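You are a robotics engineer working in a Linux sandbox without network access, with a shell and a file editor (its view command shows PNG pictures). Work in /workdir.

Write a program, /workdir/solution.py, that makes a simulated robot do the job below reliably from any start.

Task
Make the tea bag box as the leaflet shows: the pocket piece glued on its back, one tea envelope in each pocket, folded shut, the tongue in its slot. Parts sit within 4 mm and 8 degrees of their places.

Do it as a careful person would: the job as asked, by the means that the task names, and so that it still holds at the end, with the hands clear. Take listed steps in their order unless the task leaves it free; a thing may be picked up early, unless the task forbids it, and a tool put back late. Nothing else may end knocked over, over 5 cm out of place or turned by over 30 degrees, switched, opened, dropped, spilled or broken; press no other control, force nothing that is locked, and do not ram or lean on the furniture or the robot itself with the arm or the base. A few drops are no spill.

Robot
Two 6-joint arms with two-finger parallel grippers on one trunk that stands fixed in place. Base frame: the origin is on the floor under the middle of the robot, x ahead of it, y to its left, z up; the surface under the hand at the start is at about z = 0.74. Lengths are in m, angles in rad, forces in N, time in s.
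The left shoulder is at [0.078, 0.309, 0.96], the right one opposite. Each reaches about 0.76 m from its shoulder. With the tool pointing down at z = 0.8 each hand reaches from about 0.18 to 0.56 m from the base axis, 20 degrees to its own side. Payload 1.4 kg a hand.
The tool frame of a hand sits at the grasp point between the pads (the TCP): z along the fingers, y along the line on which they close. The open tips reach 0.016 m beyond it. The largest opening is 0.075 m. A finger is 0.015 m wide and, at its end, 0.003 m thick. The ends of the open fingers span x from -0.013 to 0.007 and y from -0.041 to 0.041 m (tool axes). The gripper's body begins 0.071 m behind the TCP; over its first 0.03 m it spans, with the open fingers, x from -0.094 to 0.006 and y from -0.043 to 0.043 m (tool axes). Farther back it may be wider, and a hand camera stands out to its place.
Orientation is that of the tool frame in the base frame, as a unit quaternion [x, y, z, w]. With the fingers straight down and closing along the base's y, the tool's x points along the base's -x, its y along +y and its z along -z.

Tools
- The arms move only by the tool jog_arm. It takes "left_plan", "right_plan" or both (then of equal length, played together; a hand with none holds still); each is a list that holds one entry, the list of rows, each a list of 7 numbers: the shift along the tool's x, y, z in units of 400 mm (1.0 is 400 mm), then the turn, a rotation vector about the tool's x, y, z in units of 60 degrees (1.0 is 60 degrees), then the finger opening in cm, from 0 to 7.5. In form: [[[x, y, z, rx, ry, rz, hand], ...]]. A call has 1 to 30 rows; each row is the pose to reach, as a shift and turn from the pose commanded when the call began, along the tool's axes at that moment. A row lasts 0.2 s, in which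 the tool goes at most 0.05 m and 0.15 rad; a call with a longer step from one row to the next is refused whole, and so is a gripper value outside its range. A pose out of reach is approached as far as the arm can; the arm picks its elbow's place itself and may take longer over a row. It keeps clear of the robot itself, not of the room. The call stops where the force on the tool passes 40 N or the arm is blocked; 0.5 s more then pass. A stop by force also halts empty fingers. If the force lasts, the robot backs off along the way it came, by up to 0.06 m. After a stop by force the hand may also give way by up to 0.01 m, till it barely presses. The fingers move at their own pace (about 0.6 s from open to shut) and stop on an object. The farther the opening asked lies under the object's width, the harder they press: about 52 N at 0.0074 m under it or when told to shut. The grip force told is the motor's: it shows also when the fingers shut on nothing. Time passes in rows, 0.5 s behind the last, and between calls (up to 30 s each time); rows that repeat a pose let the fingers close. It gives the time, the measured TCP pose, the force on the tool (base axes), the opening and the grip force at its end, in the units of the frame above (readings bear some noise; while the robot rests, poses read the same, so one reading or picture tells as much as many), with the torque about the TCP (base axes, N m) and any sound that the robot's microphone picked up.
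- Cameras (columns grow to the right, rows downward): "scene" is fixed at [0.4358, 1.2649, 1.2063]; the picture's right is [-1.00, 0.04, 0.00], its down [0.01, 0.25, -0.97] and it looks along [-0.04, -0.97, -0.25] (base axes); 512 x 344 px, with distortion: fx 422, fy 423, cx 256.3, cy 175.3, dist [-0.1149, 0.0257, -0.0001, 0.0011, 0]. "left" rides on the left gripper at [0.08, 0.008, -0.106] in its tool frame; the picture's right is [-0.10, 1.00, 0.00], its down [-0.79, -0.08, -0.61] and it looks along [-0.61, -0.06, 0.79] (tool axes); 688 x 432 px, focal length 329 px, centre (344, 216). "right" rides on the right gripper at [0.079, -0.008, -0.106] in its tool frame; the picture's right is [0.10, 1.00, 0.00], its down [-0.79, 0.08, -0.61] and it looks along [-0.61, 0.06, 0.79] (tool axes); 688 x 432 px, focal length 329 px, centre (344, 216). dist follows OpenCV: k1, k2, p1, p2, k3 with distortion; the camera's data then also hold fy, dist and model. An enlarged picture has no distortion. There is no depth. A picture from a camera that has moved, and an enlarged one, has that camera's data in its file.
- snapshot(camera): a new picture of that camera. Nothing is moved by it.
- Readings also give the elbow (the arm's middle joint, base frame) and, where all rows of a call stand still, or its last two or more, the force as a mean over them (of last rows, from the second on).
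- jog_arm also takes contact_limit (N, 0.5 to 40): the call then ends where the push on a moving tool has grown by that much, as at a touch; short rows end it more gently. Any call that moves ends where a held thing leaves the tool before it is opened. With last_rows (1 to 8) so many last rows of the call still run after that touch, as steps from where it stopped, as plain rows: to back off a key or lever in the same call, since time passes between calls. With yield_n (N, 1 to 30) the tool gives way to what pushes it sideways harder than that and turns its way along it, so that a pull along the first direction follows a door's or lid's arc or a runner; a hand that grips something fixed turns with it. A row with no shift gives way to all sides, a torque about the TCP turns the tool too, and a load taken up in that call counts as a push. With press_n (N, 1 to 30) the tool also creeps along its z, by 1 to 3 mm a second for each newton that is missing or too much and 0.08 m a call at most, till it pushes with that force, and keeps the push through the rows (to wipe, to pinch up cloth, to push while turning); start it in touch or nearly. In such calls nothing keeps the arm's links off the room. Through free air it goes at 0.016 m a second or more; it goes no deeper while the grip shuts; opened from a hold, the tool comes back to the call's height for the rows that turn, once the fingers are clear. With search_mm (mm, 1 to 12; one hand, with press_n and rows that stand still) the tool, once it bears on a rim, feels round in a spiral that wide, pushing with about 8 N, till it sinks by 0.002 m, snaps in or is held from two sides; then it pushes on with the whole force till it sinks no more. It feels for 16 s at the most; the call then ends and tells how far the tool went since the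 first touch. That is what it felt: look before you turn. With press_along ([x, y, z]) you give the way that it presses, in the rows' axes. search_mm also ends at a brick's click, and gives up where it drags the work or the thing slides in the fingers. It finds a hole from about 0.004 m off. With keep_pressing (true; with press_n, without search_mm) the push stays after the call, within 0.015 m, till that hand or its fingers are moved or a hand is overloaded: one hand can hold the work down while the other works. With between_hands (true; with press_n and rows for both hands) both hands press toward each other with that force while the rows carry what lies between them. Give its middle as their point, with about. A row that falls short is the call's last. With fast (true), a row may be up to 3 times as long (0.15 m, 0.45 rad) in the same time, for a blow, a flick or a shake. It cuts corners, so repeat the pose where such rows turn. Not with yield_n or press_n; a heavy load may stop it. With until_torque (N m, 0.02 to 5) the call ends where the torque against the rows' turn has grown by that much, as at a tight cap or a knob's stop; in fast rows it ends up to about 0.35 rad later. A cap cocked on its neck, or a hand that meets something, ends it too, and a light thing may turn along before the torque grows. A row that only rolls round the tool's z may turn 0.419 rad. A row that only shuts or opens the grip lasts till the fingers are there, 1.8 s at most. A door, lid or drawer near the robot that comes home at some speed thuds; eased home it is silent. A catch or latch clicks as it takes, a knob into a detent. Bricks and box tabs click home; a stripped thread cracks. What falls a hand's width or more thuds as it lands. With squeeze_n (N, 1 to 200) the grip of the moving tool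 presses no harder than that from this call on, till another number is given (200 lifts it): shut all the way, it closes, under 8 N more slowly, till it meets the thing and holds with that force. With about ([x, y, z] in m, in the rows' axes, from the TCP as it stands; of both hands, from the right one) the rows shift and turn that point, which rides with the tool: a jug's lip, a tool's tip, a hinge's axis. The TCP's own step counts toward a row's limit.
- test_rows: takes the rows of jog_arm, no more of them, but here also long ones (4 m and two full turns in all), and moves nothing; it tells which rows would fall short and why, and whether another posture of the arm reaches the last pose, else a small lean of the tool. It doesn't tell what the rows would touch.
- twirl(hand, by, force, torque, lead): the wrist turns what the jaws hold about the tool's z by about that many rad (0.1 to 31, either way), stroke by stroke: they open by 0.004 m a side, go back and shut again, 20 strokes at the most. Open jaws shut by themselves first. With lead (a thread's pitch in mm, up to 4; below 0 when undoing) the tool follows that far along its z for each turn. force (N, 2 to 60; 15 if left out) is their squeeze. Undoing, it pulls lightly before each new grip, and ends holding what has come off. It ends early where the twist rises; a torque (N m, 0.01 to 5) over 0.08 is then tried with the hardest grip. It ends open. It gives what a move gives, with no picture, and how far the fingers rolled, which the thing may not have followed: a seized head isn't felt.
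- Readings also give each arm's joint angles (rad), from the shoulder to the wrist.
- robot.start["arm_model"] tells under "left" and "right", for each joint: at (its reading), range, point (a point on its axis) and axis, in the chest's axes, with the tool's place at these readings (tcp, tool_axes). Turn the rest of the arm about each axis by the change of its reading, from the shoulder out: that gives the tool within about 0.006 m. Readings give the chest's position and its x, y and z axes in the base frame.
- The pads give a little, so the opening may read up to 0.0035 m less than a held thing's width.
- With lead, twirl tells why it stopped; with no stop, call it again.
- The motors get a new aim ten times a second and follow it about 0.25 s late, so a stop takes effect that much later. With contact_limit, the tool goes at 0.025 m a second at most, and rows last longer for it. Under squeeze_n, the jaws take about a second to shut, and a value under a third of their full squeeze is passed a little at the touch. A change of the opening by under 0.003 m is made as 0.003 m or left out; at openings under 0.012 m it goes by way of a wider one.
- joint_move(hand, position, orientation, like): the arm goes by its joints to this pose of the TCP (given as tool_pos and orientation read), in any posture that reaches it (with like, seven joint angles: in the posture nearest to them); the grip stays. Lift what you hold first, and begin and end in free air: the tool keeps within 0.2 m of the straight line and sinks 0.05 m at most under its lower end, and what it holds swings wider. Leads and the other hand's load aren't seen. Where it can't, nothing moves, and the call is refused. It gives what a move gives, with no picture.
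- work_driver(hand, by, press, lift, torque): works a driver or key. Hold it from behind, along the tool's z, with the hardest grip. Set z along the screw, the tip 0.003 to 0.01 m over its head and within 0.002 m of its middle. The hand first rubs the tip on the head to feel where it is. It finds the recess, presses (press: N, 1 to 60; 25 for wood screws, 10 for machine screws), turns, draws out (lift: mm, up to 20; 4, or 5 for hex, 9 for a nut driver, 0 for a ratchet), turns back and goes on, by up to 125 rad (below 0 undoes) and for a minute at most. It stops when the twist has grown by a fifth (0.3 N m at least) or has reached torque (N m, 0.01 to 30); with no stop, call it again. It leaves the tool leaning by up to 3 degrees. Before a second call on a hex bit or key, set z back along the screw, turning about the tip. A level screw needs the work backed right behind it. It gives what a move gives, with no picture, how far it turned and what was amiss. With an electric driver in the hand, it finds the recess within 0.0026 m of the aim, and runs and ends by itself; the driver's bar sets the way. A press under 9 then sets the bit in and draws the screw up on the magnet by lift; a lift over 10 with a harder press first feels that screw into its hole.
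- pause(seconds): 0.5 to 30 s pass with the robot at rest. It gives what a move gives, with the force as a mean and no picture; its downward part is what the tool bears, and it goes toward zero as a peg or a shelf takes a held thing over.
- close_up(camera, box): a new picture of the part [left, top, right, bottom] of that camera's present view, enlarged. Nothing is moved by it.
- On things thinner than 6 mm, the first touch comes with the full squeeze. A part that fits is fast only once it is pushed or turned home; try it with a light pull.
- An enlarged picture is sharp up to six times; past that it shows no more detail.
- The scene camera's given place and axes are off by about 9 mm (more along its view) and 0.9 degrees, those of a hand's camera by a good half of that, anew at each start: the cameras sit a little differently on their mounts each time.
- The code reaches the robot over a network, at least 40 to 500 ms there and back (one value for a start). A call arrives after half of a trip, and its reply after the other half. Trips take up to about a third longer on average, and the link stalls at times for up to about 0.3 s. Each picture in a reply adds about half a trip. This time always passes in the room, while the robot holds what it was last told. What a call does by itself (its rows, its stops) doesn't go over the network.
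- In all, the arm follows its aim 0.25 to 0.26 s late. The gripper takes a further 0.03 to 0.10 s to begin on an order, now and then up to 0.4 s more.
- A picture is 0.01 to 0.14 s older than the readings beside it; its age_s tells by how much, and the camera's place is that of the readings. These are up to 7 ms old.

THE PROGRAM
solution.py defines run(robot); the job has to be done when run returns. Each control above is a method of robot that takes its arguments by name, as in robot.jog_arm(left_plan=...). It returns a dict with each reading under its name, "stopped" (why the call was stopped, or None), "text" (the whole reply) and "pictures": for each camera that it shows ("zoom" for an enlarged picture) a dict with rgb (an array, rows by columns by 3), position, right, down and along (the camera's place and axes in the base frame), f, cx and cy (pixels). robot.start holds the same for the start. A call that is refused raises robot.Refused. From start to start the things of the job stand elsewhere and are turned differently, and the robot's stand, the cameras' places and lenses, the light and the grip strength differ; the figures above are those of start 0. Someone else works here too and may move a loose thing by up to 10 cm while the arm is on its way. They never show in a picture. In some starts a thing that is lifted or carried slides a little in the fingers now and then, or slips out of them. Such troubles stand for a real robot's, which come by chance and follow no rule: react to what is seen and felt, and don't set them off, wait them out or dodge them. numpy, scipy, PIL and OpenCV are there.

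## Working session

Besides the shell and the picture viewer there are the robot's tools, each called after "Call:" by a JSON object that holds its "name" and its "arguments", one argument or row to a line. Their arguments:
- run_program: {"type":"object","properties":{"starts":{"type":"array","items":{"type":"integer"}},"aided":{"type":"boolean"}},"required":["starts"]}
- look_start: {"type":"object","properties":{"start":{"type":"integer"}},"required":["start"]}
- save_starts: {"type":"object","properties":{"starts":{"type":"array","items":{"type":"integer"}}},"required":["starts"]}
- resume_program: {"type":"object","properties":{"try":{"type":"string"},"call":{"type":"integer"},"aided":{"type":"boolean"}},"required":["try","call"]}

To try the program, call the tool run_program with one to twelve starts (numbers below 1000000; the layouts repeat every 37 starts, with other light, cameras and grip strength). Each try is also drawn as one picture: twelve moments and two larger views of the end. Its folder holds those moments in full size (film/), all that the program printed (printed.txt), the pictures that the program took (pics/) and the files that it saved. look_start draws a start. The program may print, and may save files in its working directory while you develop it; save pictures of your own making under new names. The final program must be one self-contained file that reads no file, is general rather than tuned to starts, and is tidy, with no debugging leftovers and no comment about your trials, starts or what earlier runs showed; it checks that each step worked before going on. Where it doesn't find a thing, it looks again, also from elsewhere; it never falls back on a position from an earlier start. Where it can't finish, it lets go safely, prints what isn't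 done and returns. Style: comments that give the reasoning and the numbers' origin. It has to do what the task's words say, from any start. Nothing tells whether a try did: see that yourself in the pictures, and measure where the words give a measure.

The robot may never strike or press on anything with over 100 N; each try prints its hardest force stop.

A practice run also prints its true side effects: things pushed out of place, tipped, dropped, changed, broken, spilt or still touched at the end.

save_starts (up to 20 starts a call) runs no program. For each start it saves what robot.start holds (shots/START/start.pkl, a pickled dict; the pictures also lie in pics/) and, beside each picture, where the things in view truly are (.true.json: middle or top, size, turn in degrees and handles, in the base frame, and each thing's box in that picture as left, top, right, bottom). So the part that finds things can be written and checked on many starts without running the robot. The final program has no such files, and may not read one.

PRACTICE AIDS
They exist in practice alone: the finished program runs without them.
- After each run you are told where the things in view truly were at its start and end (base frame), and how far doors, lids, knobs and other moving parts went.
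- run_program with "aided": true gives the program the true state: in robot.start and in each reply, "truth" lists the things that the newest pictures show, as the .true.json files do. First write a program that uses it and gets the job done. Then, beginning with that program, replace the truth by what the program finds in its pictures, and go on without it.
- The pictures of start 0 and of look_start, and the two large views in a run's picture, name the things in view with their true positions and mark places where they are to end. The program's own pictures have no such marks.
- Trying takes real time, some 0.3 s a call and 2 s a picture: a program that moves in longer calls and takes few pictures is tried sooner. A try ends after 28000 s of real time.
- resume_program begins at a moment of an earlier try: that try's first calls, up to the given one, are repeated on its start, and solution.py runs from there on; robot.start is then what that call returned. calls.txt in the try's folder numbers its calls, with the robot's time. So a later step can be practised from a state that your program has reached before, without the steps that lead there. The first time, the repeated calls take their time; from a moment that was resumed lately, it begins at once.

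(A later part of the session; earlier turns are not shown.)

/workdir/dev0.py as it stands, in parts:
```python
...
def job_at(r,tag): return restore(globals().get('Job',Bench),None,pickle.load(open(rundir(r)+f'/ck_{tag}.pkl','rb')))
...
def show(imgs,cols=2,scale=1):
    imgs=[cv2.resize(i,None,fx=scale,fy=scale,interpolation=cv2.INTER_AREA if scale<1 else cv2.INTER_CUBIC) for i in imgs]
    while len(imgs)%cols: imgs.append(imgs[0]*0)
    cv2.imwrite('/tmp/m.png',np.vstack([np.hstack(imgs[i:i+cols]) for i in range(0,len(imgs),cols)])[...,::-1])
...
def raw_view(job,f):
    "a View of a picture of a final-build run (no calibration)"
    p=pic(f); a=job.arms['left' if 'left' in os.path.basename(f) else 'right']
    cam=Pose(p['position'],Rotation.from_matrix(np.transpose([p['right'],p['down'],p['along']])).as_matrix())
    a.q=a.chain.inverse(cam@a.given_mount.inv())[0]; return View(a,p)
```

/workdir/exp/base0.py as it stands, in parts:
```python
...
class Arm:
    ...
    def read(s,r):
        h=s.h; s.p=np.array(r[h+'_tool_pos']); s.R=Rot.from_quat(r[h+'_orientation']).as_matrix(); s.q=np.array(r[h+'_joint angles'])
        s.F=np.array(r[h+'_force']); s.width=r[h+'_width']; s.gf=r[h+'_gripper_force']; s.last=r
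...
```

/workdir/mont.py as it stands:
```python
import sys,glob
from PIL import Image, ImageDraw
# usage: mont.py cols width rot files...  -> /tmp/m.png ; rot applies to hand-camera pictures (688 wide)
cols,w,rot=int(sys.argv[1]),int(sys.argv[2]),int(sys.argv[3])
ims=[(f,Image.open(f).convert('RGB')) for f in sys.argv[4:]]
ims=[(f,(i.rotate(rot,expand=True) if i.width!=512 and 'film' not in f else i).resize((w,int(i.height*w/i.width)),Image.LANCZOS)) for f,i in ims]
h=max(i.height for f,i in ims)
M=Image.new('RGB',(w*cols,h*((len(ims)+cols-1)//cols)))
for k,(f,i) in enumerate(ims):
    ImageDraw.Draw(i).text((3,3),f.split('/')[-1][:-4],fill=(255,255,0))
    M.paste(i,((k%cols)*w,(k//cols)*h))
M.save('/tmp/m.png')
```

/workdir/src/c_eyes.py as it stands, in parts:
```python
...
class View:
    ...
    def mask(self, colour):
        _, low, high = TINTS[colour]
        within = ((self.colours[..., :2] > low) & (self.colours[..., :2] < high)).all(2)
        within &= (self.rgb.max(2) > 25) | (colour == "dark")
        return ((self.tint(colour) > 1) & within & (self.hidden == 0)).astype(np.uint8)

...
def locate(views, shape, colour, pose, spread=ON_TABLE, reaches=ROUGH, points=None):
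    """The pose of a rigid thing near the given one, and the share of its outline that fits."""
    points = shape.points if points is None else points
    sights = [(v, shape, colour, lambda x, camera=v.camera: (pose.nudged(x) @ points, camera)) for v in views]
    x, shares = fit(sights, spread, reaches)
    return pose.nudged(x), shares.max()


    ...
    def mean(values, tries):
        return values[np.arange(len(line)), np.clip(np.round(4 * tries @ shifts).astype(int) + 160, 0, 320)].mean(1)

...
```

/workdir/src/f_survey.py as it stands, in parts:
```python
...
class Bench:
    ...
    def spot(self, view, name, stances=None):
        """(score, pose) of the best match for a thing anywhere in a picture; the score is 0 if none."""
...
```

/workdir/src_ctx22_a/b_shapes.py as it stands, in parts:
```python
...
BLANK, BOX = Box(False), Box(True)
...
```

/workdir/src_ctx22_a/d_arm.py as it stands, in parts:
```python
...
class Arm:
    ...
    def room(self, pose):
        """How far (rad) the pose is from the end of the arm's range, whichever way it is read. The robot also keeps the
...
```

Call:
{"name": "run_program", "arguments": {
  "starts": [30,31,32,33,34,60,64,65,153,57]
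}}

```text
start 30: the program ran to its end; ended at 1452 s after 1097 calls; force stops 0; side effects: none; picture: runs/133_start30/film.png
truly, at the start (base frame, m): tea bag box middle [0.313, 0.064, 0.741], turned 6.0 degrees; pleated pocket piece middle [0.267, 0.404, 0.792], turned -116.0 degrees; tea envelope middle [0.422, -0.186, 0.782], turned -82.0 degrees; tea envelope middle [0.244, -0.211, 0.782], turned -82.0 degrees; tea envelope middle [0.333, -0.198, 0.782], turned -82.0 degrees; craft glue middle [0.396, 0.342, 0.814], turned -116.0 degrees; tea bag box tongue middle [0.301, 0.184, 0.741], turned to 0.0 degrees (shut 90.0, open 0.0); tea bag box flap middle [0.303, 0.164, 0.741], turned to 0.0 degrees (shut 90.0, open 0.0); tea bag box top middle [0.306, 0.13, 0.741], turned to 0.0 degrees (shut 90.0, open 0.0); tea bag box bottom middle [0.32, -0.001, 0.741], turned to 0.0 degrees (shut 90.0, open 0.0); glue board middle [0.319, 0.379, 0.765], turned -116.0 degrees; tea bag box front middle [0.326, -0.064, 0.741], turned to 0.0 degrees (shut 90.0, open 0.0); sachet board middle [0.333, -0.198, 0.753], turned -82.0 degrees; leaflet middle [0.671, -0.005, 0.873], turned -85.0 degrees
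truly, at the end (base frame, m): tea bag box middle [0.382, 0.046, 0.741], turned -7.0 degrees; pleated pocket piece middle [0.381, 0.047, 0.759], turned -7.0 degrees; tea envelope middle [0.38, 0.038, 0.763], turned -7.0 degrees; craft glue middle [0.395, 0.342, 0.814], turned -116.0 degrees; glue board middle [0.319, 0.379, 0.765], turned -116.0 degrees; sachet board middle [0.333, -0.198, 0.753], turned -82.0 degrees; tea bag box top middle [0.387, 0.092, 0.761], turned to 88.2 degrees (shut 90.0, open 0.0); tea bag box flap middle [0.386, 0.078, 0.78], turned to 93.7 degrees (shut 90.0, open 0.0); tea bag box tongue middle [0.384, 0.063, 0.775], turned to 84.2 degrees (shut 90.0, open 0.0); tea towel middle [0.525, 0.617, 0.761], its own corners [[0.407, 0.688, 0.747], [0.407, 0.532, 0.759], [0.643, 0.546, 0.747], [0.642, 0.687, 0.747]], 32% lying open; linen tray middle [0.525, 0.615, 0.76], turned -90.0 degrees; tea bag box front middle [0.382, 0.046, 0.778], turned to 88.8 degrees (shut 90.0, open 0.0)
truly, parts that move: tea bag box tongue turns from 90 (shut) to 0 (open) degrees: 0 at the start, 0 to 170.9 on the way, 84.2 at the end; tea bag box flap turns from 90 (shut) to 0 (open) degrees: 0 at the start, -1.8 to 93.7 on the way, 93.7 at the end; tea bag box top turns from 90 (shut) to 0 (open) degrees: 0 at the start, 0 to 91.2 on the way, 88.2 at the end; tea bag box bottom turns from 90 (shut) to 0 (open) degrees: 0 at the start, 0 to 91.8 on the way, 91.7 at the end; tea bag box front turns from 90 (shut) to 0 (open) degrees: 0 at the start, -0.6 to 90.4 on the way, 88.8 at the end
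The box is made.

start 31: the program ran to its end; ended at 1792 s after 1511 calls; force stops 0; side effects: none; picture: runs/133_start31/film.png
truly, at the start (base frame, m): tea bag box middle [0.456, 0.039, 0.741], turned 115.0 degrees; pleated pocket piece middle [0.395, 0.263, 0.792], turned -100.0 degrees; tea envelope middle [0.567, -0.239, 0.782], turned -86.0 degrees; tea envelope middle [0.387, -0.251, 0.782], turned -86.0 degrees; tea envelope middle [0.477, -0.245, 0.782], turned -86.0 degrees; tea bag box flap middle [0.365, -0.004, 0.741], turned to 0.0 degrees (shut 90.0, open 0.0); tea bag box tongue middle [0.348, -0.012, 0.741], turned to 0.0 degrees (shut 90.0, open 0.0); tea bag box top middle [0.397, 0.011, 0.741], turned to 0.0 degrees (shut 90.0, open 0.0); sachet board middle [0.477, -0.245, 0.753], turned -86.0 degrees; craft glue middle [0.536, 0.239, 0.814], turned -100.0 degrees; glue board middle [0.452, 0.253, 0.765], turned -100.0 degrees; tea bag box bottom middle [0.515, 0.067, 0.741], turned to 0.0 degrees (shut 90.0, open 0.0); tea bag box front middle [0.573, 0.094, 0.741], turned to 0.0 degrees (shut 90.0, open 0.0)
truly, at the end (base frame, m): tea bag box middle [0.402, 0.085, 0.741], turned -172.0 degrees; pleated pocket piece middle [0.402, 0.085, 0.759], turned -172.0 degrees; tea envelope middle [0.403, 0.094, 0.745], turned -172.0 degrees; glue board middle [0.452, 0.253, 0.765], turned -100.0 degrees; tea bag box front middle [0.396, 0.133, 0.811], turned to 64.0 degrees (shut 90.0, open 0.0); sachet board middle [0.477, -0.245, 0.753], turned -86.0 degrees; craft glue middle [0.537, 0.238, 0.814], turned -100.0 degrees; tea bag box bottom middle [0.395, 0.142, 0.756], turned to 52.9 degrees (shut 90.0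, open 0.0); tea bag box tongue middle [0.415, -0.007, 0.793], turned to -8.7 degrees (shut 90.0, open 0.0)
truly, parts that move: tea bag box flap turns from 90 (shut) to 0 (open) degrees: 0 at the start, -0.1 to 84.7 on the way, 37.8 at the end; tea bag box tongue turns from 90 (shut) to 0 (open) degrees: 0 at the start, -9.4 to 161.3 on the way, -8.7 at the end; tea bag box top turns from 90 (shut) to 0 (open) degrees: 0 at the start, 0 to 97 on the way, 31.5 at the end; tea bag box bottom turns from 90 (shut) to 0 (open) degrees: 0 at the start, 0 to 91.6 on the way, 52.9 at the end; tea bag box front turns from 90 (shut) to 0 (open) degrees: 0 at the start, 0 to 107.4 on the way, 64 at the end
Trying to fold the box shut: the slot is not to be made out.
Trying to fold the box shut: the box is not to be seen.
Trying to fold the box shut: the box is not to be made out.
Trying to fold the box shut: the right hand cannot reach ([395.3  39.4 841.8] mm, [-11.3 179.3  -7. ] deg).
Trying to fold the box shut: the right hand cannot reach ([396.3  26.9 845.1] mm, [-10.5 178.4 -14.4] deg).
Not done: fold the box shut.

start 32: the program ran to its end; ended at 1044 s after 828 calls; force stops 0; side effects: none; picture: runs/133_start32/film.png
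truly, at the start (base frame, m): tea bag box middle [0.304, -0.045, 0.741], turned -3.0 degrees; pleated pocket piece middle [0.304, 0.307, 0.792], turned -95.0 degrees; tea envelope middle [0.411, -0.275, 0.782], turned -85.0 degrees; tea envelope middle [0.232, -0.289, 0.782], turned -85.0 degrees; tea envelope middle [0.322, -0.282, 0.782], turned -85.0 degrees; tea bag box top middle [0.307, 0.021, 0.741], turned to -0.0 degrees (shut 90.0, open 0.0); tea bag box flap middle [0.309, 0.055, 0.741], turned to 0.0 degrees (shut 90.0, open 0.0); tea bag box tongue middle [0.31, 0.075, 0.741], turned to 0.0 degrees (shut 90.0, open 0.0); tea bag box bottom middle [0.3, -0.11, 0.741], turned to -0.1 degrees (shut 90.0, open 0.0); sachet board middle [0.322, -0.282, 0.753], turned -85.0 degrees; tea bag box front middle [0.297, -0.173, 0.741], turned to 0.0 degrees (shut 90.0, open 0.0); craft glue middle [0.447, 0.295, 0.814], turned -95.0 degrees; glue board middle [0.362, 0.302, 0.765], turned -95.0 degrees; leaflet middle [0.638, -0.018, 0.873], turned -85.0 degrees
truly, at the end (base frame, m): tea bag box middle [0.304, -0.045, 0.741], turned -3.0 degrees; pleated pocket piece middle [0.306, -0.022, 0.759], turned -3.0 degrees; tea envelope middle [0.411, -0.275, 0.782], turned -85.0 degrees; tea envelope middle [0.232, -0.289, 0.782], turned -85.0 degrees; tea envelope middle [0.322, -0.282, 0.782], turned -85.0 degrees; craft glue middle [0.446, 0.294, 0.814], turned -97.0 degrees; sachet board middle [0.322, -0.282, 0.753], turned -85.0 degrees; glue board middle [0.362, 0.302, 0.765], turned -95.0 degrees; tea bag box front middle [0.297, -0.173, 0.741], turned to 0.1 degrees (shut 90.0, open 0.0); tea towel middle [0.526, 0.517, 0.761], its own corners [[0.407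, 0.588, 0.747], [0.407, 0.432, 0.759], [0.643, 0.446, 0.747], [0.643, 0.587, 0.747]], 32% lying open; linen tray middle [0.525, 0.515, 0.76], turned -90.0 degrees; tea bag box bottom middle [0.3, -0.11, 0.741], turned to 0.0 degrees (shut 90.0, open 0.0); tea bag box tongue middle [0.31, 0.075, 0.741], turned to 0.0 degrees (shut 90.0, open 0.0); tea bag box flap middle [0.309, 0.055, 0.741], turned to 0.0 degrees (shut 90.0, open 0.0); tea bag box top middle [0.307, 0.021, 0.741], turned to 0.0 degrees (shut 90.0, open 0.0)
truly, parts that move: tea bag box top turns from 90 (shut) to 0 (open) degrees: -0 at the start, -0 to -0 on the way, 0 at the end; tea bag box flap turns from 90 (shut) to 0 (open) degrees: 0 at the start, 0 to 0 on the way, 0 at the end; tea bag box tongue turns from 90 (shut) to 0 (open) degrees: 0 at the start, 0 to 0 on the way, 0 at the end; tea bag box bottom turns from 90 (shut) to 0 (open) degrees: -0.1 at the start, -0.1 to 0 on the way, 0 at the end; tea bag box front turns from 90 (shut) to 0 (open) degrees: 0 at the start, 0 to 0.1 on the way, 0.1 at the end
Trying to set the pocket piece on the back: the piece is not to be made out from the side.
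Trying to set the pocket piece on the back: the piece is not to be made out from the side.
Trying to set the pocket piece on the back: the piece is not to be made out from the side.
Trying to set the pocket piece on the back: the piece is not to be made out from the side.
Trying to set the pocket piece on the back: the piece is not to be made out from the side.
Not done: set the pocket piece on the back; put the green envelope in; put the yellow envelope in; put the purple envelope in; slide the envelopes home; fold the box shut.

start 33: the program ran to its end; ended at 751 s after 658 calls; force stops 0; side effects: cozy pockets broken; picture: runs/133_start33/film.png
truly, at the start (base frame, m): tea bag box middle [0.417, 0.05, 0.741], turned 156.0 degrees; pleated pocket piece middle [0.337, 0.365, 0.792], turned -117.0 degrees; tea envelope middle [0.487, -0.163, 0.782], turned -97.0 degrees; tea envelope middle [0.308, -0.142, 0.782], turned -97.0 degrees; tea envelope middle [0.397, -0.152, 0.782], turned -97.0 degrees; sachet board middle [0.397, -0.152, 0.753], turned -97.0 degrees; tea bag box tongue middle [0.367, -0.06, 0.741], turned to 0.0 degrees (shut 90.0, open 0.0); tea bag box flap middle [0.375, -0.042, 0.741], turned to 0.0 degrees (shut 90.0, open 0.0); tea bag box top middle [0.39, -0.01, 0.741], turned to 0.0 degrees (shut 90.0, open 0.0); tea bag box bottom middle [0.444, 0.109, 0.741], turned to 0.0 degrees (shut 90.0, open 0.0); craft glue middle [0.464, 0.299, 0.814], turned -117.0 degrees; tea bag box front middle [0.47, 0.167, 0.741], turned to 0.0 degrees (shut 90.0, open 0.0); glue board middle [0.388, 0.338, 0.765], turned -117.0 degrees
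truly, at the end (base frame, m): tea bag box middle [0.417, 0.05, 0.741], turned 156.0 degrees; pleated pocket piece middle [0.335, 0.183, 0.758], turned -180.0 degrees; tea envelope middle [0.487, -0.163, 0.782], turned -97.0 degrees; tea envelope middle [0.308, -0.142, 0.782], turned -97.0 degrees; tea envelope middle [0.397, -0.152, 0.782], turned -97.0 degrees; craft glue middle [0.463, 0.3, 0.814], turned -118.0 degrees; glue board middle [0.388, 0.338, 0.765], turned -117.0 degrees; sachet board middle [0.397, -0.152, 0.753], turned -97.0 degrees; tea bag box front middle [0.47, 0.167, 0.741], turned to 0.0 degrees (shut 90.0, open 0.0); tea bag box bottom middle [0.444, 0.109, 0.741], turned to 0.0 degrees (shut 90.0, open 0.0); tea bag box tongue middle [0.367, -0.06, 0.741], turned to 0.0 degrees (shut 90.0, open 0.0); tea bag box flap middle [0.375, -0.042, 0.741], turned to 0.0 degrees (shut 90.0, open 0.0); tea towel middle [0.576, 0.617, 0.761], its own corners [[0.457, 0.688, 0.747], [0.457, 0.532, 0.759], [0.693, 0.546, 0.747], [0.693, 0.687, 0.747]], 32% lying open; linen tray middle [0.575, 0.615, 0.76], turned -90.0 degrees
truly, parts that move: tea bag box tongue turns from 90 (shut) to 0 (open) degrees: 0 at the start, 0 to 0 on the way, 0 at the end; tea bag box flap turns from 90 (shut) to 0 (open) degrees: 0 at the start, 0 to 0 on the way, 0 at the end; tea bag box top turns from 90 (shut) to 0 (open) degrees: 0 at the start, 0 to 0 on the way, 0 at the end; tea bag box bottom turns from 90 (shut) to 0 (open) degrees: 0 at the start, 0 to 0 on the way, 0 at the end; tea bag box front turns from 90 (shut) to 0 (open) degrees: 0 at the start, 0 to 0 on the way, 0 at the end
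Trying to lay the pocket piece ready: the fingers have missed the piece.
Trying to lay the pocket piece ready: the piece is not where it was.
Trying to set the pocket piece on the back: the piece has slipped out.
Trying to set the pocket piece on the back: the piece has slipped out.
Trying to set the pocket piece on the back: the piece has slipped out.
Trying to set the pocket piece on the back: the piece has slipped out.
Trying to set the pocket piece on the back: the piece has slipped out.
Not done: set the pocket piece on the back; put the green envelope in; put the yellow envelope in; put the purple envelope in; slide the envelopes home; fold the box shut.

start 34: the program ran to its end; ended at 1070 s after 645 calls; force stops 0; side effects: none; picture: runs/133_start34/film.png
truly, at the start (base frame, m): tea bag box middle [0.454, -0.109, 0.741], turned -152.0 degrees; pleated pocket piece middle [0.401, 0.249, 0.792], turned -99.0 degrees; tea envelope middle [0.525, -0.302, 0.782], turned -74.0 degrees; tea envelope middle [0.352, -0.351, 0.782], turned -74.0 degrees; tea envelope middle [0.438, -0.327, 0.782], turned -74.0 degrees; glue board middle [0.458, 0.241, 0.765], turned -99.0 degrees; craft glue middle [0.542, 0.228, 0.814], turned -99.0 degrees; tea towel middle [0.626, 0.467, 0.761], its own corners [[0.507, 0.538, 0.747], [0.507, 0.382, 0.759], [0.743, 0.396, 0.747], [0.743, 0.537, 0.747]], 32% lying open; linen tray middle [0.625, 0.465, 0.76], turned -90.0 degrees; sachet board middle [0.438, -0.327, 0.753], turned -74.0 degrees; tea bag box front middle [0.395, 0.004, 0.741], turned to 0.0 degrees (shut 90.0, open 0.0)
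truly, at the end (base frame, m): tea bag box middle [0.454, -0.109, 0.741], turned -152.0 degrees; pleated pocket piece middle [0.401, 0.249, 0.792], turned -99.0 degrees; tea envelope middle [0.525, -0.302, 0.782], turned -74.0 degrees; tea envelope middle [0.352, -0.351, 0.782], turned -74.0 degrees; tea envelope middle [0.438, -0.327, 0.782], turned -74.0 degrees; sachet board middle [0.438, -0.327, 0.753], turned -74.0 degrees; glue board middle [0.458, 0.241, 0.765], turned -99.0 degrees; craft glue middle [0.542, 0.228, 0.814], turned -99.0 degrees; tea bag box tongue middle [0.51, -0.216, 0.741], turned to 0.0 degrees (shut 90.0, open 0.0); tea bag box flap middle [0.501, -0.199, 0.741], turned to 0.0 degrees (shut 90.0, open 0.0); tea bag box top middle [0.485, -0.168, 0.741], turned to 0.0 degrees (shut 90.0, open 0.0); tea towel middle [0.626, 0.467, 0.761], its own corners [[0.507, 0.538, 0.747], [0.507, 0.382, 0.759], [0.743, 0.396, 0.747], [0.743, 0.537, 0.747]], 32% lying open; linen tray middle [0.625, 0.465, 0.76], turned -90.0 degrees; tea bag box bottom middle [0.424, -0.052, 0.741], turned to 0.0 degrees (shut 90.0, open 0.0)
truly, parts that move: tea bag box front turns from 90 (shut) to 0 (open) degrees: 0 at the start, 0 to 0 on the way, 0 at the end; tea bag box bottom turns from 90 (shut) to 0 (open) degrees: 0 at the start, 0 to 0 on the way, 0 at the end; tea bag box top turns from 90 (shut) to 0 (open) degrees: 0 at the start, 0 to 0 on the way, 0 at the end; tea bag box flap turns from 90 (shut) to 0 (open) degrees: 0 at the start, 0 to 0 on the way, 0 at the end; tea bag box tongue turns from 90 (shut) to 0 (open) degrees: 0 at the start, 0 to 0 on the way, 0 at the end
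Trying to find the things: the blank is not where it was seen.
Trying to find the things: the blank is not where it was seen.
Trying to find the things: the blank is not where it was seen.
Trying to find the things: the blank is not where it was seen.
Trying to find the things: the blank is not where it was seen.
Not done: find the things; lay the pocket piece ready; spread the glue; set the pocket piece on the back; put the green envelope in; put the yellow envelope in; put the purple envelope in; slide the envelopes home; fold the box shut.

start 60: the program ran to its end; ended at 1913 s after 1162 calls; force stops 0; side effects: none; picture: runs/133_start60/film.png
truly, at the start (base frame, m): tea bag box middle [0.366, 0.022, 0.741], turned -159.0 degrees; pleated pocket piece middle [0.293, 0.344, 0.792], turned -118.0 degrees; tea envelope middle [0.414, -0.233, 0.782], turned -94.0 degrees; tea envelope middle [0.325, -0.227, 0.782], turned -94.0 degrees; tea bag box bottom middle [0.343, 0.083, 0.741], turned to 0.0 degrees (shut 90.0, open 0.0); tea bag box front middle [0.32, 0.142, 0.741], turned to 0.0 degrees (shut 90.0, open 0.0); craft glue middle [0.419, 0.278, 0.814], turned -118.0 degrees; sachet board middle [0.325, -0.227, 0.753], turned -94.0 degrees; tea bag box tongue middle [0.41, -0.09, 0.741], turned to 0.0 degrees (shut 90.0, open 0.0); tea bag box flap middle [0.403, -0.072, 0.741], turned to 0.0 degrees (shut 90.0, open 0.0); tea bag box top middle [0.39, -0.04, 0.741], turned to 0.0 degrees (shut 90.0, open 0.0); glue board middle [0.344, 0.318, 0.765], turned -118.0 degrees; leaflet middle [0.718, -0.02, 0.873], turned -75.0 degrees
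truly, at the end (base frame, m): tea bag box middle [0.284, 0.07, 0.741], turned -180.0 degrees; pleated pocket piece middle [0.284, 0.07, 0.759], turned -180.0 degrees; tea envelope middle [0.283, 0.079, 0.763], turned -179.0 degrees; craft glue middle [0.419, 0.279, 0.814], turned -118.0 degrees; glue board middle [0.344, 0.318, 0.765], turned -118.0 degrees; sachet board middle [0.325, -0.227, 0.753], turned -94.0 degrees; tea bag box bottom middle [0.284, 0.116, 0.76], turned to 91.5 degrees (shut 90.0, open 0.0); tea bag box front middle [0.284, 0.071, 0.778], turned to 89.3 degrees (shut 90.0, open 0.0); tea towel middle [0.526, 0.567, 0.761], its own corners [[0.407, 0.638, 0.747], [0.407, 0.482, 0.759], [0.643, 0.496, 0.747], [0.643, 0.637, 0.747]], 32% lying open; tea bag box tongue middle [0.284, 0.055, 0.775], turned to 93.3 degrees (shut 90.0, open 0.0); linen tray middle [0.525, 0.565, 0.76], turned -90.0 degrees; tea bag box flap middle [0.284, 0.04, 0.78], turned to 91.3 degrees (shut 90.0, open 0.0); tea bag box top middle [0.284, 0.025, 0.761], turned to 91.0 degrees (shut 90.0, open 0.0)
truly, parts that move: tea bag box bottom turns from 90 (shut) to 0 (open) degrees: 0 at the start, 0 to 91.7 on the way, 91.5 at the end; tea bag box front turns from 90 (shut) to 0 (open) degrees: 0 at the start, 0 to 89.4 on the way, 89.3 at the end; tea bag box tongue turns from 90 (shut) to 0 (open) degrees: 0 at the start, 0 to 170.5 on the way, 93.3 at the end; tea bag box flap turns from 90 (shut) to 0 (open) degrees: 0 at the start, -0.9 to 91.3 on the way, 91.3 at the end; tea bag box top turns from 90 (shut) to 0 (open) degrees: 0 at the start, 0 to 91.4 on the way, 91 at the end
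Trying to slide the envelopes home: the purple envelope has not slid home.
Trying to fold the box shut: the tongue is not to be made out.
The box is made.

start 64: the program ran to its end; ended at 1554 s after 1322 calls; force stops 0; side effects: none; picture: runs/133_start64/film.png
truly, at the start (base frame, m): tea bag box middle [0.348, 0.055, 0.741], turned 22.0 degrees; pleated pocket piece middle [0.249, 0.264, 0.792], turned -84.0 degrees; tea envelope middle [0.425, -0.219, 0.782], turned -86.0 degrees; tea envelope middle [0.245, -0.23, 0.782], turned -86.0 degrees; tea envelope middle [0.335, -0.224, 0.782], turned -86.0 degrees; sachet board middle [0.335, -0.224, 0.753], turned -86.0 degrees; tea bag box top middle [0.323, 0.116, 0.741], turned to 0.0 degrees (shut 90.0, open 0.0); tea bag box flap middle [0.31, 0.148, 0.741], turned to 0.0 degrees (shut 90.0, open 0.0); tea bag box bottom middle [0.373, -0.006, 0.741], turned to 0.0 degrees (shut 90.0, open 0.0); tea bag box tongue middle [0.302, 0.166, 0.741], turned to 0.0 degrees (shut 90.0, open 0.0); tea bag box front middle [0.397, -0.064, 0.741], turned to 0.0 degrees (shut 90.0, open 0.0); craft glue middle [0.391, 0.278, 0.814], turned -84.0 degrees; glue board middle [0.306, 0.269, 0.765], turned -84.0 degrees; leaflet middle [0.681, -0.043, 0.873], turned -88.0 degrees
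truly, at the end (base frame, m): tea bag box middle [0.327, -0.036, 0.741], turned -167.0 degrees; pleated pocket piece middle [0.326, -0.036, 0.759], turned -166.0 degrees; tea envelope middle [0.325, -0.027, 0.745], turned -166.0 degrees; tea envelope middle [0.325, -0.027, 0.754], turned -166.0 degrees; tea envelope middle [0.323, -0.028, 0.763], turned -166.0 degrees; craft glue middle [0.391, 0.278, 0.814], turned -82.0 degrees; glue board middle [0.306, 0.27, 0.765], turned -84.0 degrees; sachet board middle [0.335, -0.224, 0.753], turned -86.0 degrees; tea bag box top middle [0.337, -0.08, 0.761], turned to 91.0 degrees (shut 90.0, open 0.0); tea bag box flap middle [0.334, -0.065, 0.78], turned to 91.3 degrees (shut 90.0, open 0.0); tea towel middle [0.526, 0.567, 0.761], its own corners [[0.407, 0.638, 0.747], [0.407, 0.482, 0.759], [0.643, 0.496, 0.747], [0.643, 0.637, 0.747]], 32% lying open; linen tray middle [0.525, 0.565, 0.76], turned -90.0 degrees; tea bag box tongue middle [0.33, -0.051, 0.775], turned to 91.0 degrees (shut 90.0, open 0.0); tea bag box front middle [0.326, -0.035, 0.778], turned to 89.3 degrees (shut 90.0, open 0.0); tea bag box bottom middle [0.316, 0.009, 0.76], turned to 91.4 degrees (shut 90.0, open 0.0)
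truly, parts that move: tea bag box top turns from 90 (shut) to 0 (open) degrees: 0 at the start, 0 to 91.4 on the way, 91 at the end; tea bag box flap turns from 90 (shut) to 0 (open) degrees: 0 at the start, -1.4 to 91.3 on the way, 91.3 at the end; tea bag box bottom turns from 90 (shut) to 0 (open) degrees: 0 at the start, 0 to 91.6 on the way, 91.4 at the end; tea bag box tongue turns from 90 (shut) to 0 (open) degrees: 0 at the start, 0 to 162.4 on the way, 91 at the end; tea bag box front turns from 90 (shut) to 0 (open) degrees: 0 at the start, 0 to 90.3 on the way, 89.3 at the end
Trying to put the green envelope in: the box is not where it was.
Trying to put the green envelope in: the box is not where it was.
Trying to put the green envelope in: the box is not where it was.
The box is made.

start 65: the program ran to its end; ended at 1206 s after 1104 calls; force stops 0; side effects: none; picture: runs/133_start65/film.png
truly, at the start (base frame, m): tea bag box middle [0.355, 0.057, 0.741], turned 149.0 degrees; pleated pocket piece middle [0.286, 0.406, 0.792], turned -103.0 degrees; tea envelope middle [0.423, -0.162, 0.782], turned -74.0 degrees; tea envelope middle [0.25, -0.211, 0.782], turned -74.0 degrees; tea envelope middle [0.337, -0.186, 0.782], turned -74.0 degrees; sachet board middle [0.337, -0.186, 0.753], turned -74.0 degrees; tea bag box bottom middle [0.388, 0.113, 0.741], turned to 0.0 degrees (shut 90.0, open 0.0); tea bag box front middle [0.42, 0.168, 0.741], turned to 0.0 degrees (shut 90.0, open 0.0); tea bag box top middle [0.321, 0.0, 0.741], turned to 0.0 degrees (shut 90.0, open 0.0); tea bag box tongue middle [0.293, -0.046, 0.741], turned to 0.0 degrees (shut 90.0, open 0.0); tea bag box flap middle [0.303, -0.03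, 0.741], turned to 0.0 degrees (shut 90.0, open 0.0); craft glue middle [0.425, 0.374, 0.814], turned -103.0 degrees; glue board middle [0.342, 0.393, 0.765], turned -103.0 degrees; leaflet middle [0.665, 0.005, 0.873], turned -106.0 degrees
truly, at the end (base frame, m): tea bag box middle [0.306, 0.164, 0.741], turned 3.0 degrees; pleated pocket piece middle [0.306, 0.164, 0.759], turned 3.0 degrees; tea envelope middle [0.308, 0.155, 0.763], turned 3.0 degrees; craft glue middle [0.425, 0.375, 0.814], turned -103.0 degrees; glue board middle [0.342, 0.393, 0.765], turned -103.0 degrees; tea bag box flap middle [0.304, 0.194, 0.781], turned to 87.0 degrees (shut 90.0, open 0.0); tea bag box top middle [0.303, 0.209, 0.761], turned to 91.4 degrees (shut 90.0, open 0.0); tea bag box tongue middle [0.305, 0.179, 0.777], turned to 98.8 degrees (shut 90.0, open 0.0); tea bag box front middle [0.306, 0.163, 0.778], turned to 89.3 degrees (shut 90.0, open 0.0); sachet board middle [0.337, -0.187, 0.753], turned -74.0 degrees; tea bag box bottom middle [0.309, 0.118, 0.76], turned to 91.4 degrees (shut 90.0, open 0.0); tea towel middle [0.526, 0.617, 0.761], its own corners [[0.407, 0.688, 0.747], [0.407, 0.532, 0.759], [0.643, 0.546, 0.747], [0.643, 0.687, 0.747]], 32% lying open; linen tray middle [0.525, 0.615, 0.76], turned -90.0 degrees
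truly, parts that move: tea bag box bottom turns from 90 (shut) to 0 (open) degrees: 0 at the start, 0 to 91.6 on the way, 91.4 at the end; tea bag box front turns from 90 (shut) to 0 (open) degrees: 0 at the start, 0 to 90.2 on the way, 89.3 at the end; tea bag box top turns from 90 (shut) to 0 (open) degrees: 0 at the start, 0 to 91.4 on the way, 91.4 at the end; tea bag box tongue turns from 90 (shut) to 0 (open) degrees: 0 at the start, 0 to 170.6 on the way, 98.8 at the end; tea bag box flap turns from 90 (shut) to 0 (open) degrees: 0 at the start, -1 to 89.1 on the way, 87 at the end
The box is made.

start 153: the program ran to its end; ended at 723 s after 382 calls; force stops 0; side effects: none; picture: runs/133_start153/film.png
truly, at the start (base frame, m): tea bag box middle [0.425, 0.023, 0.741], turned -64.0 degrees; pleated pocket piece middle [0.398, 0.274, 0.792], turned -96.0 degrees; tea envelope middle [0.514, -0.204, 0.782], turned -80.0 degrees; tea envelope middle [0.337, -0.236, 0.782], turned -80.0 degrees; tea envelope middle [0.426, -0.22, 0.782], turned -80.0 degrees; sachet board middle [0.426, -0.22, 0.753], turned -80.0 degrees; tea bag box front middle [0.31, -0.033, 0.741], turned to 0.0 degrees (shut 90.0, open 0.0); tea bag box bottom middle [0.367, -0.006, 0.741], turned to 0.0 degrees (shut 90.0, open 0.0); craft glue middle [0.54, 0.259, 0.814], turned -96.0 degrees; glue board middle [0.456, 0.268, 0.765], turned -96.0 degrees; tea bag box top middle [0.485, 0.052, 0.741], turned to 0.0 degrees (shut 90.0, open 0.0); tea towel middle [0.626, 0.567, 0.761], its own corners [[0.507, 0.638, 0.747], [0.507, 0.482, 0.759], [0.743, 0.496, 0.747], [0.743, 0.637, 0.747]], 32% lying open; linen tray middle [0.625, 0.565, 0.76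], turned -90.0 degrees; tea bag box flap middle [0.516, 0.067, 0.741], turned to 0.0 degrees (shut 90.0, open 0.0); tea bag box tongue middle [0.533, 0.076, 0.741], turned to 0.0 degrees (shut 90.0, open 0.0); leaflet middle [0.702, -0.046, 0.873], turned -91.0 degrees
truly, at the end (base frame, m): tea bag box middle [0.425, 0.023, 0.741], turned -64.0 degrees; pleated pocket piece middle [0.398, 0.274, 0.792], turned -96.0 degrees; tea envelope middle [0.514, -0.204, 0.782], turned -80.0 degrees; tea envelope middle [0.337, -0.236, 0.782], turned -80.0 degrees; tea envelope middle [0.426, -0.22, 0.782], turned -80.0 degrees; sachet board middle [0.426, -0.22, 0.753], turned -80.0 degrees; glue board middle [0.456, 0.268, 0.765], turned -96.0 degrees; craft glue middle [0.54, 0.259, 0.814], turned -96.0 degrees; tea bag box front middle [0.31, -0.033, 0.741], turned to 0.0 degrees (shut 90.0, open 0.0)
truly, parts that move: tea bag box front turns from 90 (shut) to 0 (open) degrees: 0 at the start, 0 to 0 on the way, 0 at the end; tea bag box bottom turns from 90 (shut) to 0 (open) degrees: 0 at the start, 0 to 0 on the way, 0 at the end; tea bag box top turns from 90 (shut) to 0 (open) degrees: 0 at the start, 0 to 0 on the way, 0 at the end; tea bag box flap turns from 90 (shut) to 0 (open) degrees: 0 at the start, 0 to 0 on the way, 0 at the end; tea bag box tongue turns from 90 (shut) to 0 (open) degrees: 0 at the start, 0 to 0 on the way, 0 at the end
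Trying to find the things: the blank is not where it was seen.
Trying to find the things: the blank is not where it was seen.
Trying to find the things: the blank is not where it was seen.
Trying to find the things: the blank is not where it was seen.
Trying to find the things: the blank is not where it was seen.
Not done: find the things; lay the pocket piece ready; spread the glue; set the pocket piece on the back; put the green envelope in; put the yellow envelope in; put the purple envelope in; slide the envelopes home; fold the box shut.

start 57: the program ran to its end; ended at 1121 s after 1018 calls; force stops 0; side effects: none; picture: runs/133_start57/film.png
truly, at the start (base frame, m): tea bag box middle [0.455, -0.042, 0.741], turned 80.0 degrees; pleated pocket piece middle [0.359, 0.213, 0.792], turned -100.0 degrees; tea envelope middle [0.514, -0.292, 0.782], turned -91.0 degrees; tea envelope middle [0.334, -0.29, 0.782], turned -91.0 degrees; tea envelope middle [0.424, -0.291, 0.782], turned -91.0 degrees; tea bag box tongue middle [0.336, -0.021, 0.741], turned to 0.0 degrees (shut 90.0, open 0.0); tea bag box flap middle [0.356, -0.024, 0.741], turned to 0.0 degrees (shut 90.0, open 0.0); tea bag box top middle [0.39, -0.03, 0.741], turned to 0.0 degrees (shut 90.0, open 0.0); craft glue middle [0.5, 0.189, 0.814], turned -100.0 degrees; glue board middle [0.416, 0.203, 0.765], turned -100.0 degrees; sachet board middle [0.424, -0.291, 0.753], turned -91.0 degrees; tea bag box bottom middle [0.519, -0.054, 0.741], turned to 0.0 degrees (shut 90.0, open 0.0); tea bag box front middle [0.581, -0.065, 0.741], turned to 0.0 degrees (shut 90.0, open 0.0)
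truly, at the end (base frame, m): tea bag box middle [0.377, -0.034, 0.741], turned 21.0 degrees; pleated pocket piece middle [0.377, -0.034, 0.759], turned 22.0 degrees; tea envelope middle [0.381, -0.042, 0.763], turned 22.0 degrees; sachet board middle [0.424, -0.292, 0.753], turned -91.0 degrees; glue board middle [0.416, 0.203, 0.765], turned -100.0 degrees; craft glue middle [0.499, 0.189, 0.814], turned -99.0 degrees; tea bag box bottom middle [0.393, -0.077, 0.76], turned to 90.5 degrees (shut 90.0, open 0.0); tea bag box front middle [0.377, -0.035, 0.778], turned to 90.2 degrees (shut 90.0, open 0.0); tea bag box tongue middle [0.371, -0.02, 0.775], turned to 86.6 degrees (shut 90.0, open 0.0); tea bag box flap middle [0.366, -0.006, 0.78], turned to 91.6 degrees (shut 90.0, open 0.0); tea towel middle [0.626, 0.517, 0.761], its own corners [[0.507, 0.588, 0.747], [0.507, 0.432, 0.759], [0.743, 0.446, 0.747], [0.743, 0.587, 0.747]], 32% lying open; linen tray middle [0.625, 0.515, 0.76], turned -90.0 degrees
truly, parts that move: tea bag box tongue turns from 90 (shut) to 0 (open) degrees: 0 at the start, 0 to 165.1 on the way, 86.6 at the end; tea bag box flap turns from 90 (shut) to 0 (open) degrees: 0 at the start, -1.8 to 91.6 on the way, 91.6 at the end; tea bag box top turns from 90 (shut) to 0 (open) degrees: 0 at the start, 0 to 92.5 on the way, 90.7 at the end; tea bag box bottom turns from 90 (shut) to 0 (open) degrees: 0 at the start, 0 to 90.6 on the way, 90.5 at the end; tea bag box front turns from 90 (shut) to 0 (open) degrees: 0 at the start, 0 to 90.8 on the way, 90.2 at the end
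The box is made.
```

```bash
cd /workdir
sed -n '/    def calibrate/,$p' src/f_survey.py; sed -n 1,17p src/f_survey.py; ls runs/133_start34/pics | grep png | head -12 | tr '\n' ' '; ls runs/133_start153/pics | grep png | head -12| tr '\n' ' '
```

```text
    def calibrate(self):
        seen = []
        for arm in (self.right, self.left):
            self.park(self.room.other(arm))
            seen += self.views_of_blank(arm, 12)
        self.fit_errors(seen)
        self.find_edge([view for view, _ in seen])


# ------------------------------------------------------------------------------------------------
# Finding the things, and calibrating the arms on the flat blank.
# ------------------------------------------------------------------------------------------------
UPRIGHT = about(Y, 90)          # x down, and z (the inside, or the label) level
BOARD_TOP = TABLE + 0.008
# How each thing can stand or lie: its shape and its pose, apart from its place and heading.
STANCES = {
    "box": [(BLANK, Pose(Z * (TABLE + CARD * MM)))],
    "piece": [(PIECE, Pose(Z * (BOARD_TOP + 0.0445), UPRIGHT)), (PIECE, Pose(Z * TABLE))],
    "bottle": [(HOLSTERED, Pose(Z * (BOARD_TOP + 0.012)))],
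    "hole": [(HOLE, Pose(Z * (BOARD_TOP + 0.012)))],
    **{colour: [(RACKED, Pose(Z * (BOARD_TOP + 0.034), UPRIGHT)), (ENVELOPE, Pose(Z * (TABLE + 0.0025)))]
       for colour in ORDER}}
COLOURS = {"box": "card", "piece": "card", "bottle": "pale", "hole": "dark", **{colour: colour for colour in ORDER}}

000_left.png 000_right.png 000_scene.png 006_left.png 010_right.png 013_right.png 018_right.png 022_right.png 025_right.png 030_right.png 035_right.png 040_right.png 000_left.png 000_right.png 000_scene.png 006_left.png 010_right.png 014_right.png 019_right.png 023_right.png 027_right.png 032_right.png 037_right.png 042_right.png 
```

```bash
cd /workdir && a=$(ls runs/133_start34/pics/*.png | grep -v 000_ | head -6); b=$(ls runs/133_start153/pics/*.png | grep -v 000_ | head -6); python3 mont.py 4 350 0 $a $b
```

```text
(no output)
```

View /tmp/m.png

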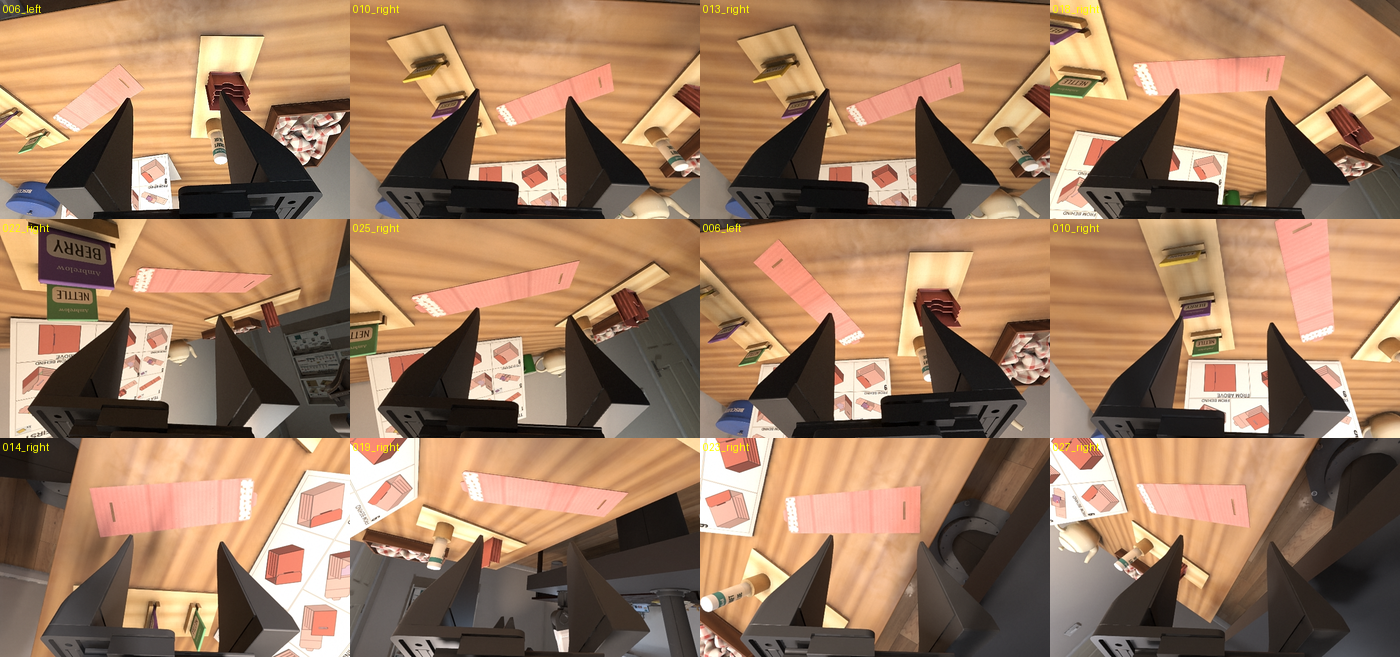

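```bash
cd /workdir && sed -n '/    def find_edge/,/    def calibrate/p' src/f_survey.py | head -5; sed -n '/    def views_of_blank/,/    def calibrate/p' src/f_survey.py; grep -n "^ON_TABLE\|^ROUGHLY\|^UNMOVED\|^ROUGH\|^FINE" src/c_eyes.py; sed -n '/^def locate(/,/^def locate_box/p' src/c_eyes.py | head -20;  sed -n '/^def not_amid/,/^def search/p' src/c_eyes.py
```

```text
    def find_edge(self, views):
        """The table's near edge runs along y, and the floor beyond it is darker and less red than the wood."""
        xs = np.arange(0.1, 0.45, 0.002)
        points = np.stack(np.meshgrid(xs, np.arange(-0.3, 0.3, 0.01), TABLE, indexing="ij"), -1).reshape(-1, 3)
        rise, count = 0, 100
    def views_of_blank(self, arm, count):
        """[(view, the pixels of the blank's marks)], in postures that differ as much as they can. Both ends of
        the blank have to show, and the first view leaves the widest margin round it."""
        beside, view, found, taken = self.room.beside(arm), self.look(arm), [], []
        for k in range(count + 4):
            if k < 2:
                blank, margin = self.where["box"], 18 if k else 45
                corners = blank @ (np.array([(u, v, 0) for u in (-124 - margin, 173 + margin)
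                                             for v in (-40 - margin, 0, 40 + margin)]) * MM)
                poses = [facing(blank @ vec(u, v, 0), pointing(yaw, pitch, roll), distance) for u, v, yaw, pitch, roll, distance
                         in np.random.default_rng(0).uniform((-50, -40, -150, -45, -50, 0.19), (100, 40, 150, 50, 50, 0.35), (2500, 6))]
                # From behind x = 0.18 the plate under the arms would be in the way.
                poses = [p for p in poses if (p @ arm.mount()).p[0] > 0.18 and arm.room(p) > 0.15]
                shown = np.array([view.shown(corners, p @ arm.mount()) for p in poses])
                poses = [(s, p) for s, p in zip(shown, poses)
                         if s > 0.6 and self.room.ease(arm, [p], beside=beside) > 1.5]
                if not poses:
                    raise Trouble(f"the {arm.hand} hand has no room to look at the blank")
                shown, joints = np.array([s for s, _ in poses]), np.array([arm.joints_for(p) for _, p in poses])
            if taken:
                apart = np.linalg.norm((joints[:, None] - taken) * (2, 1.5, 1.5, 1, 1, 0.5), axis=2).min(1)
                choice = np.argmax(apart * shown ** 3)
            else:
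                choice = np.argmax(shown - 0.2 * np.array([p.R[2, 2] for _, p in poses]))
            taken.append(joints[choice])
            try:
                self.room.travel(arm, poses[choice][1])
            except Trouble:
                continue
            view = self.look(arm)
            score, pose = self.spot(view, "box")
            if score > 0.5:
                pose, share = locate([view], BLANK, "card", pose, (0.02, 0.02, 0.02, 0.05, 0.05, 0.1))
                if k == 0:
                    self.put("box", self.stance("box", pose)[1])
                if share > 0.8 and min(view.shown(pose @ end) for end in BLANK_ENDS) > 0.4:
                    found.append((view, pose))
            note("  view", arm.hand, len(poses), shown[choice], score, pose, len(found))  # DEV
            if len(found) == count:
                break
        ahead = sum((pose.R[:, 0] for _, pose in found), np.zeros(3))       # a match may be the wrong way round, but most are not
        found = [(view, pose) for view, pose in found if pose.R[:, 0] @ ahead > 0]
        if len(found) < count - 3:
            raise Trouble("the blank is not where it was seen")
        self.put("box", self.stance("box", found[0][1])[1])
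        return [(view, view.pixels(pose @ BLANK_MARKS)) for view, pose in found]

    def fit_errors(self, seen):
        """Fit both arms' errors and the blank's place to the blank's corners in many pictures, and to
        the fingertips, which show how the cameras sit on the hands."""
        blank, n = self.where["box"], len(ERROR_SPREAD)
        part = {self.left: slice(0, n), self.right: slice(n, 2 * n)}
        tips = [(views[0], fingertips(views)) for views in ([view for view, _ in seen if view.arm is arm] for arm in part)]
        spread = np.r_[ERROR_SPREAD, ERROR_SPREAD, 0.03, 0.03, 0.1]

        def blank_at(x):
            return Pose((*(blank.p[:2] + x[-3:-1]), TABLE + CARD * MM), about(Z, blank.yaw + np.degrees(x[-1])))

        def misses(x):
            """In units of their scatter: 1 px for the corners, since the joints have play."""
            result = [view.pixels(blank_at(x) @ BLANK_MARKS, view.arm.camera(view.q, x[part[view.arm]])) - pixels
                      for view, pixels in seen]
            for view, pixels in tips:
                a, b = view.pixels([apex(-1, view.opening), apex(1, view.opening)], view.arm.mount(x[part[view.arm]])) - pixels
                result.append(np.r_[(a + b) / 0.3, (a - b) / 0.5])
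            return result

        x = np.zeros(len(spread))
        for loss in ("linear", "soft_l1"):
            x = spread * least_squares(lambda s: np.concatenate([m.ravel() for m in misses(s * spread)] + [s]),
                                       x / spread, loss=loss, f_scale=2, max_nfev=6).x
        scatter = [np.sqrt(np.mean(m ** 2)) for m in misses(x)[:len(seen)]]
        note("calibrated", blank_at(x), np.percentile(scatter, (50, 80, 100)), *misses(x)[len(seen):])  # DEV
        if np.percentile(scatter, 85) > 3:
            raise Trouble("the pictures of the blank do not agree")
        for arm in part:
            arm.error = x[part[arm]]
            arm.goal = arm.tool(arm.command - arm.trim)
            note("  ", arm.hand, np.degrees(arm.error[:6]), arm.error[6:11] / MM, arm.error[11:14] / MM, np.degrees(arm.error[14:17]), arm.error[17:] / MM)  # DEV
        self.put("box", blank_at(x))

    def find_edge(self, views):
        """The table's near edge runs along y, and the floor beyond it is darker and less red than the wood."""
        xs = np.arange(0.1, 0.45, 0.002)
        points = np.stack(np.meshgrid(xs, np.arange(-0.3, 0.3, 0.01), TABLE, indexing="ij"), -1).reshape(-1, 3)
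        rise, count = 0, 100
        for view in views:
            red = np.where(view.hidden, np.nan, np.clip(view.colours[..., 0] - view.colours[..., 2], -0.7, -0.1))
            red = sample(red, view.pixels(points), np.nan).reshape(len(xs), -1)
            rise, count = rise + np.nansum(red[4:] - red[:-4], 1), count + np.isfinite(red[4:] + red[:-4]).sum(1)
        self.edge = xs[2 + np.argmax(rise / count)]
        note("  edge", self.edge, np.sort(rise / count)[[-1, -12]])  # DEV

    def calibrate(self):
206:FINE, ROUGH = (5, 3, 2), (18, 12, 8, 5, 3, 2)
208:ON_TABLE = (0.02, 0.02, 0.0008, 0.005, 0.005, 0.3)
209:UNMOVED = (0.002, 0.002, 0.0015, 0.005, 0.005, 0.03)
210:ROUGHLY_ON_TABLE = (0.03, 0.03, 0.004, 0.02, 0.02, 0.3)
def locate(views, shape, colour, pose, spread=ON_TABLE, reaches=ROUGH, points=None):
    """The pose of a rigid thing near the given one, and the share of its outline that fits."""
    points = shape.points if points is None else points
    sights = [(v, shape, colour, lambda x, camera=v.camera: (pose.nudged(x) @ points, camera)) for v in views]
    x, shares = fit(sights, spread, reaches)
    return pose.nudged(x), shares.max()


def locate_box(views, pose, angles, spread, slack, reaches=ROUGH):
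def not_amid(mask, paper):
    """The mask without those of its patches that have mostly paper round them."""
    count, labels = cv2.connectedComponents(mask)
    near = cv2.dilate(labels.astype(np.float32), np.ones((9, 9), np.uint8)).astype(int) * (mask == 0)
    amid = np.bincount(near.ravel(), paper.ravel(), count) > 0.45 * np.bincount(near.ravel(), minlength=count)
    return mask & ~amid[labels]


def search(view, shape, points, mask, stances, turns, allowed):
```

```bash
cd /workdir && cat > t1.py <<'E'
exec(open('/workdir/dev0.py').read())
ims=[]
job=job_at('132_start116','s1'); job.room.blocks.pop('far side')
for r in ('133_start34','133_start153'):
    fs=sorted(f for f in glob.glob(f'/workdir/runs/{r}/pics/0[0-9][0-9]_*.png') if '000_' not in f)[:18]
    out=[]
    for i,f in enumerate(fs):
        v=raw_view(job,f); s,p=job.spot(v,'box'); sh=0
        if p is not None: p,sh=locate([v],BLANK,'card',p,(0.02,0.02,0.02,0.05,0.05,0.1))
        out.append(f'{s:.2f}/{sh:.2f}')
        if i in(1,3,5):
            m=np.dstack([v.mask('card'),v.mask('yellow'),v.mask('white')])*255
            ims+=[v.rgb,m]; print(v.wood, (v.rgb[...,0]>250).mean())
    print(r,out)
show(ims,4,0.5)
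E
python3 t1.py
```

```text
[ 0.31 -0.39 -4.99] 0.0864993809216193
[ 0.3  -0.37 -5.08] 0.18206624138673558
[ 0.31 -0.39 -5.03] 0.0747436208010336
133_start34 ['0.88/0.94', '0.99/0.99', '0.99/0.99', '0.97/0.97', '0.57/1.00', '1.00/1.00', '0.99/0.99', '1.00/1.00', '1.00/1.00', '0.85/0.99', '1.00/1.00', '1.00/1.00', '0.99/0.99', '0.99/0.99', '1.00/1.00', '0.00/0.00', '0.00/0.00', '0.99/0.99']
[ 0.3  -0.35 -5.04] 0.15070521102497847
[ 0.29 -0.34 -5.11] 0.14884124677002583
[ 0.28 -0.32 -5.15] 0.11013202519379844
133_start153 ['0.98/0.98', '0.00/0.00', '0.49/0.69', '0.95/0.96', '0.82/0.96', '0.55/0.65', '0.67/0.91', '0.00/0.00', '0.63/0.88', '0.93/0.94', '0.00/0.00', '0.00/0.00', '0.00/0.00', '0.91/0.96', '0.57/0.71', '1.00/1.00', '0.00/0.00', '0.54/0.67']
```

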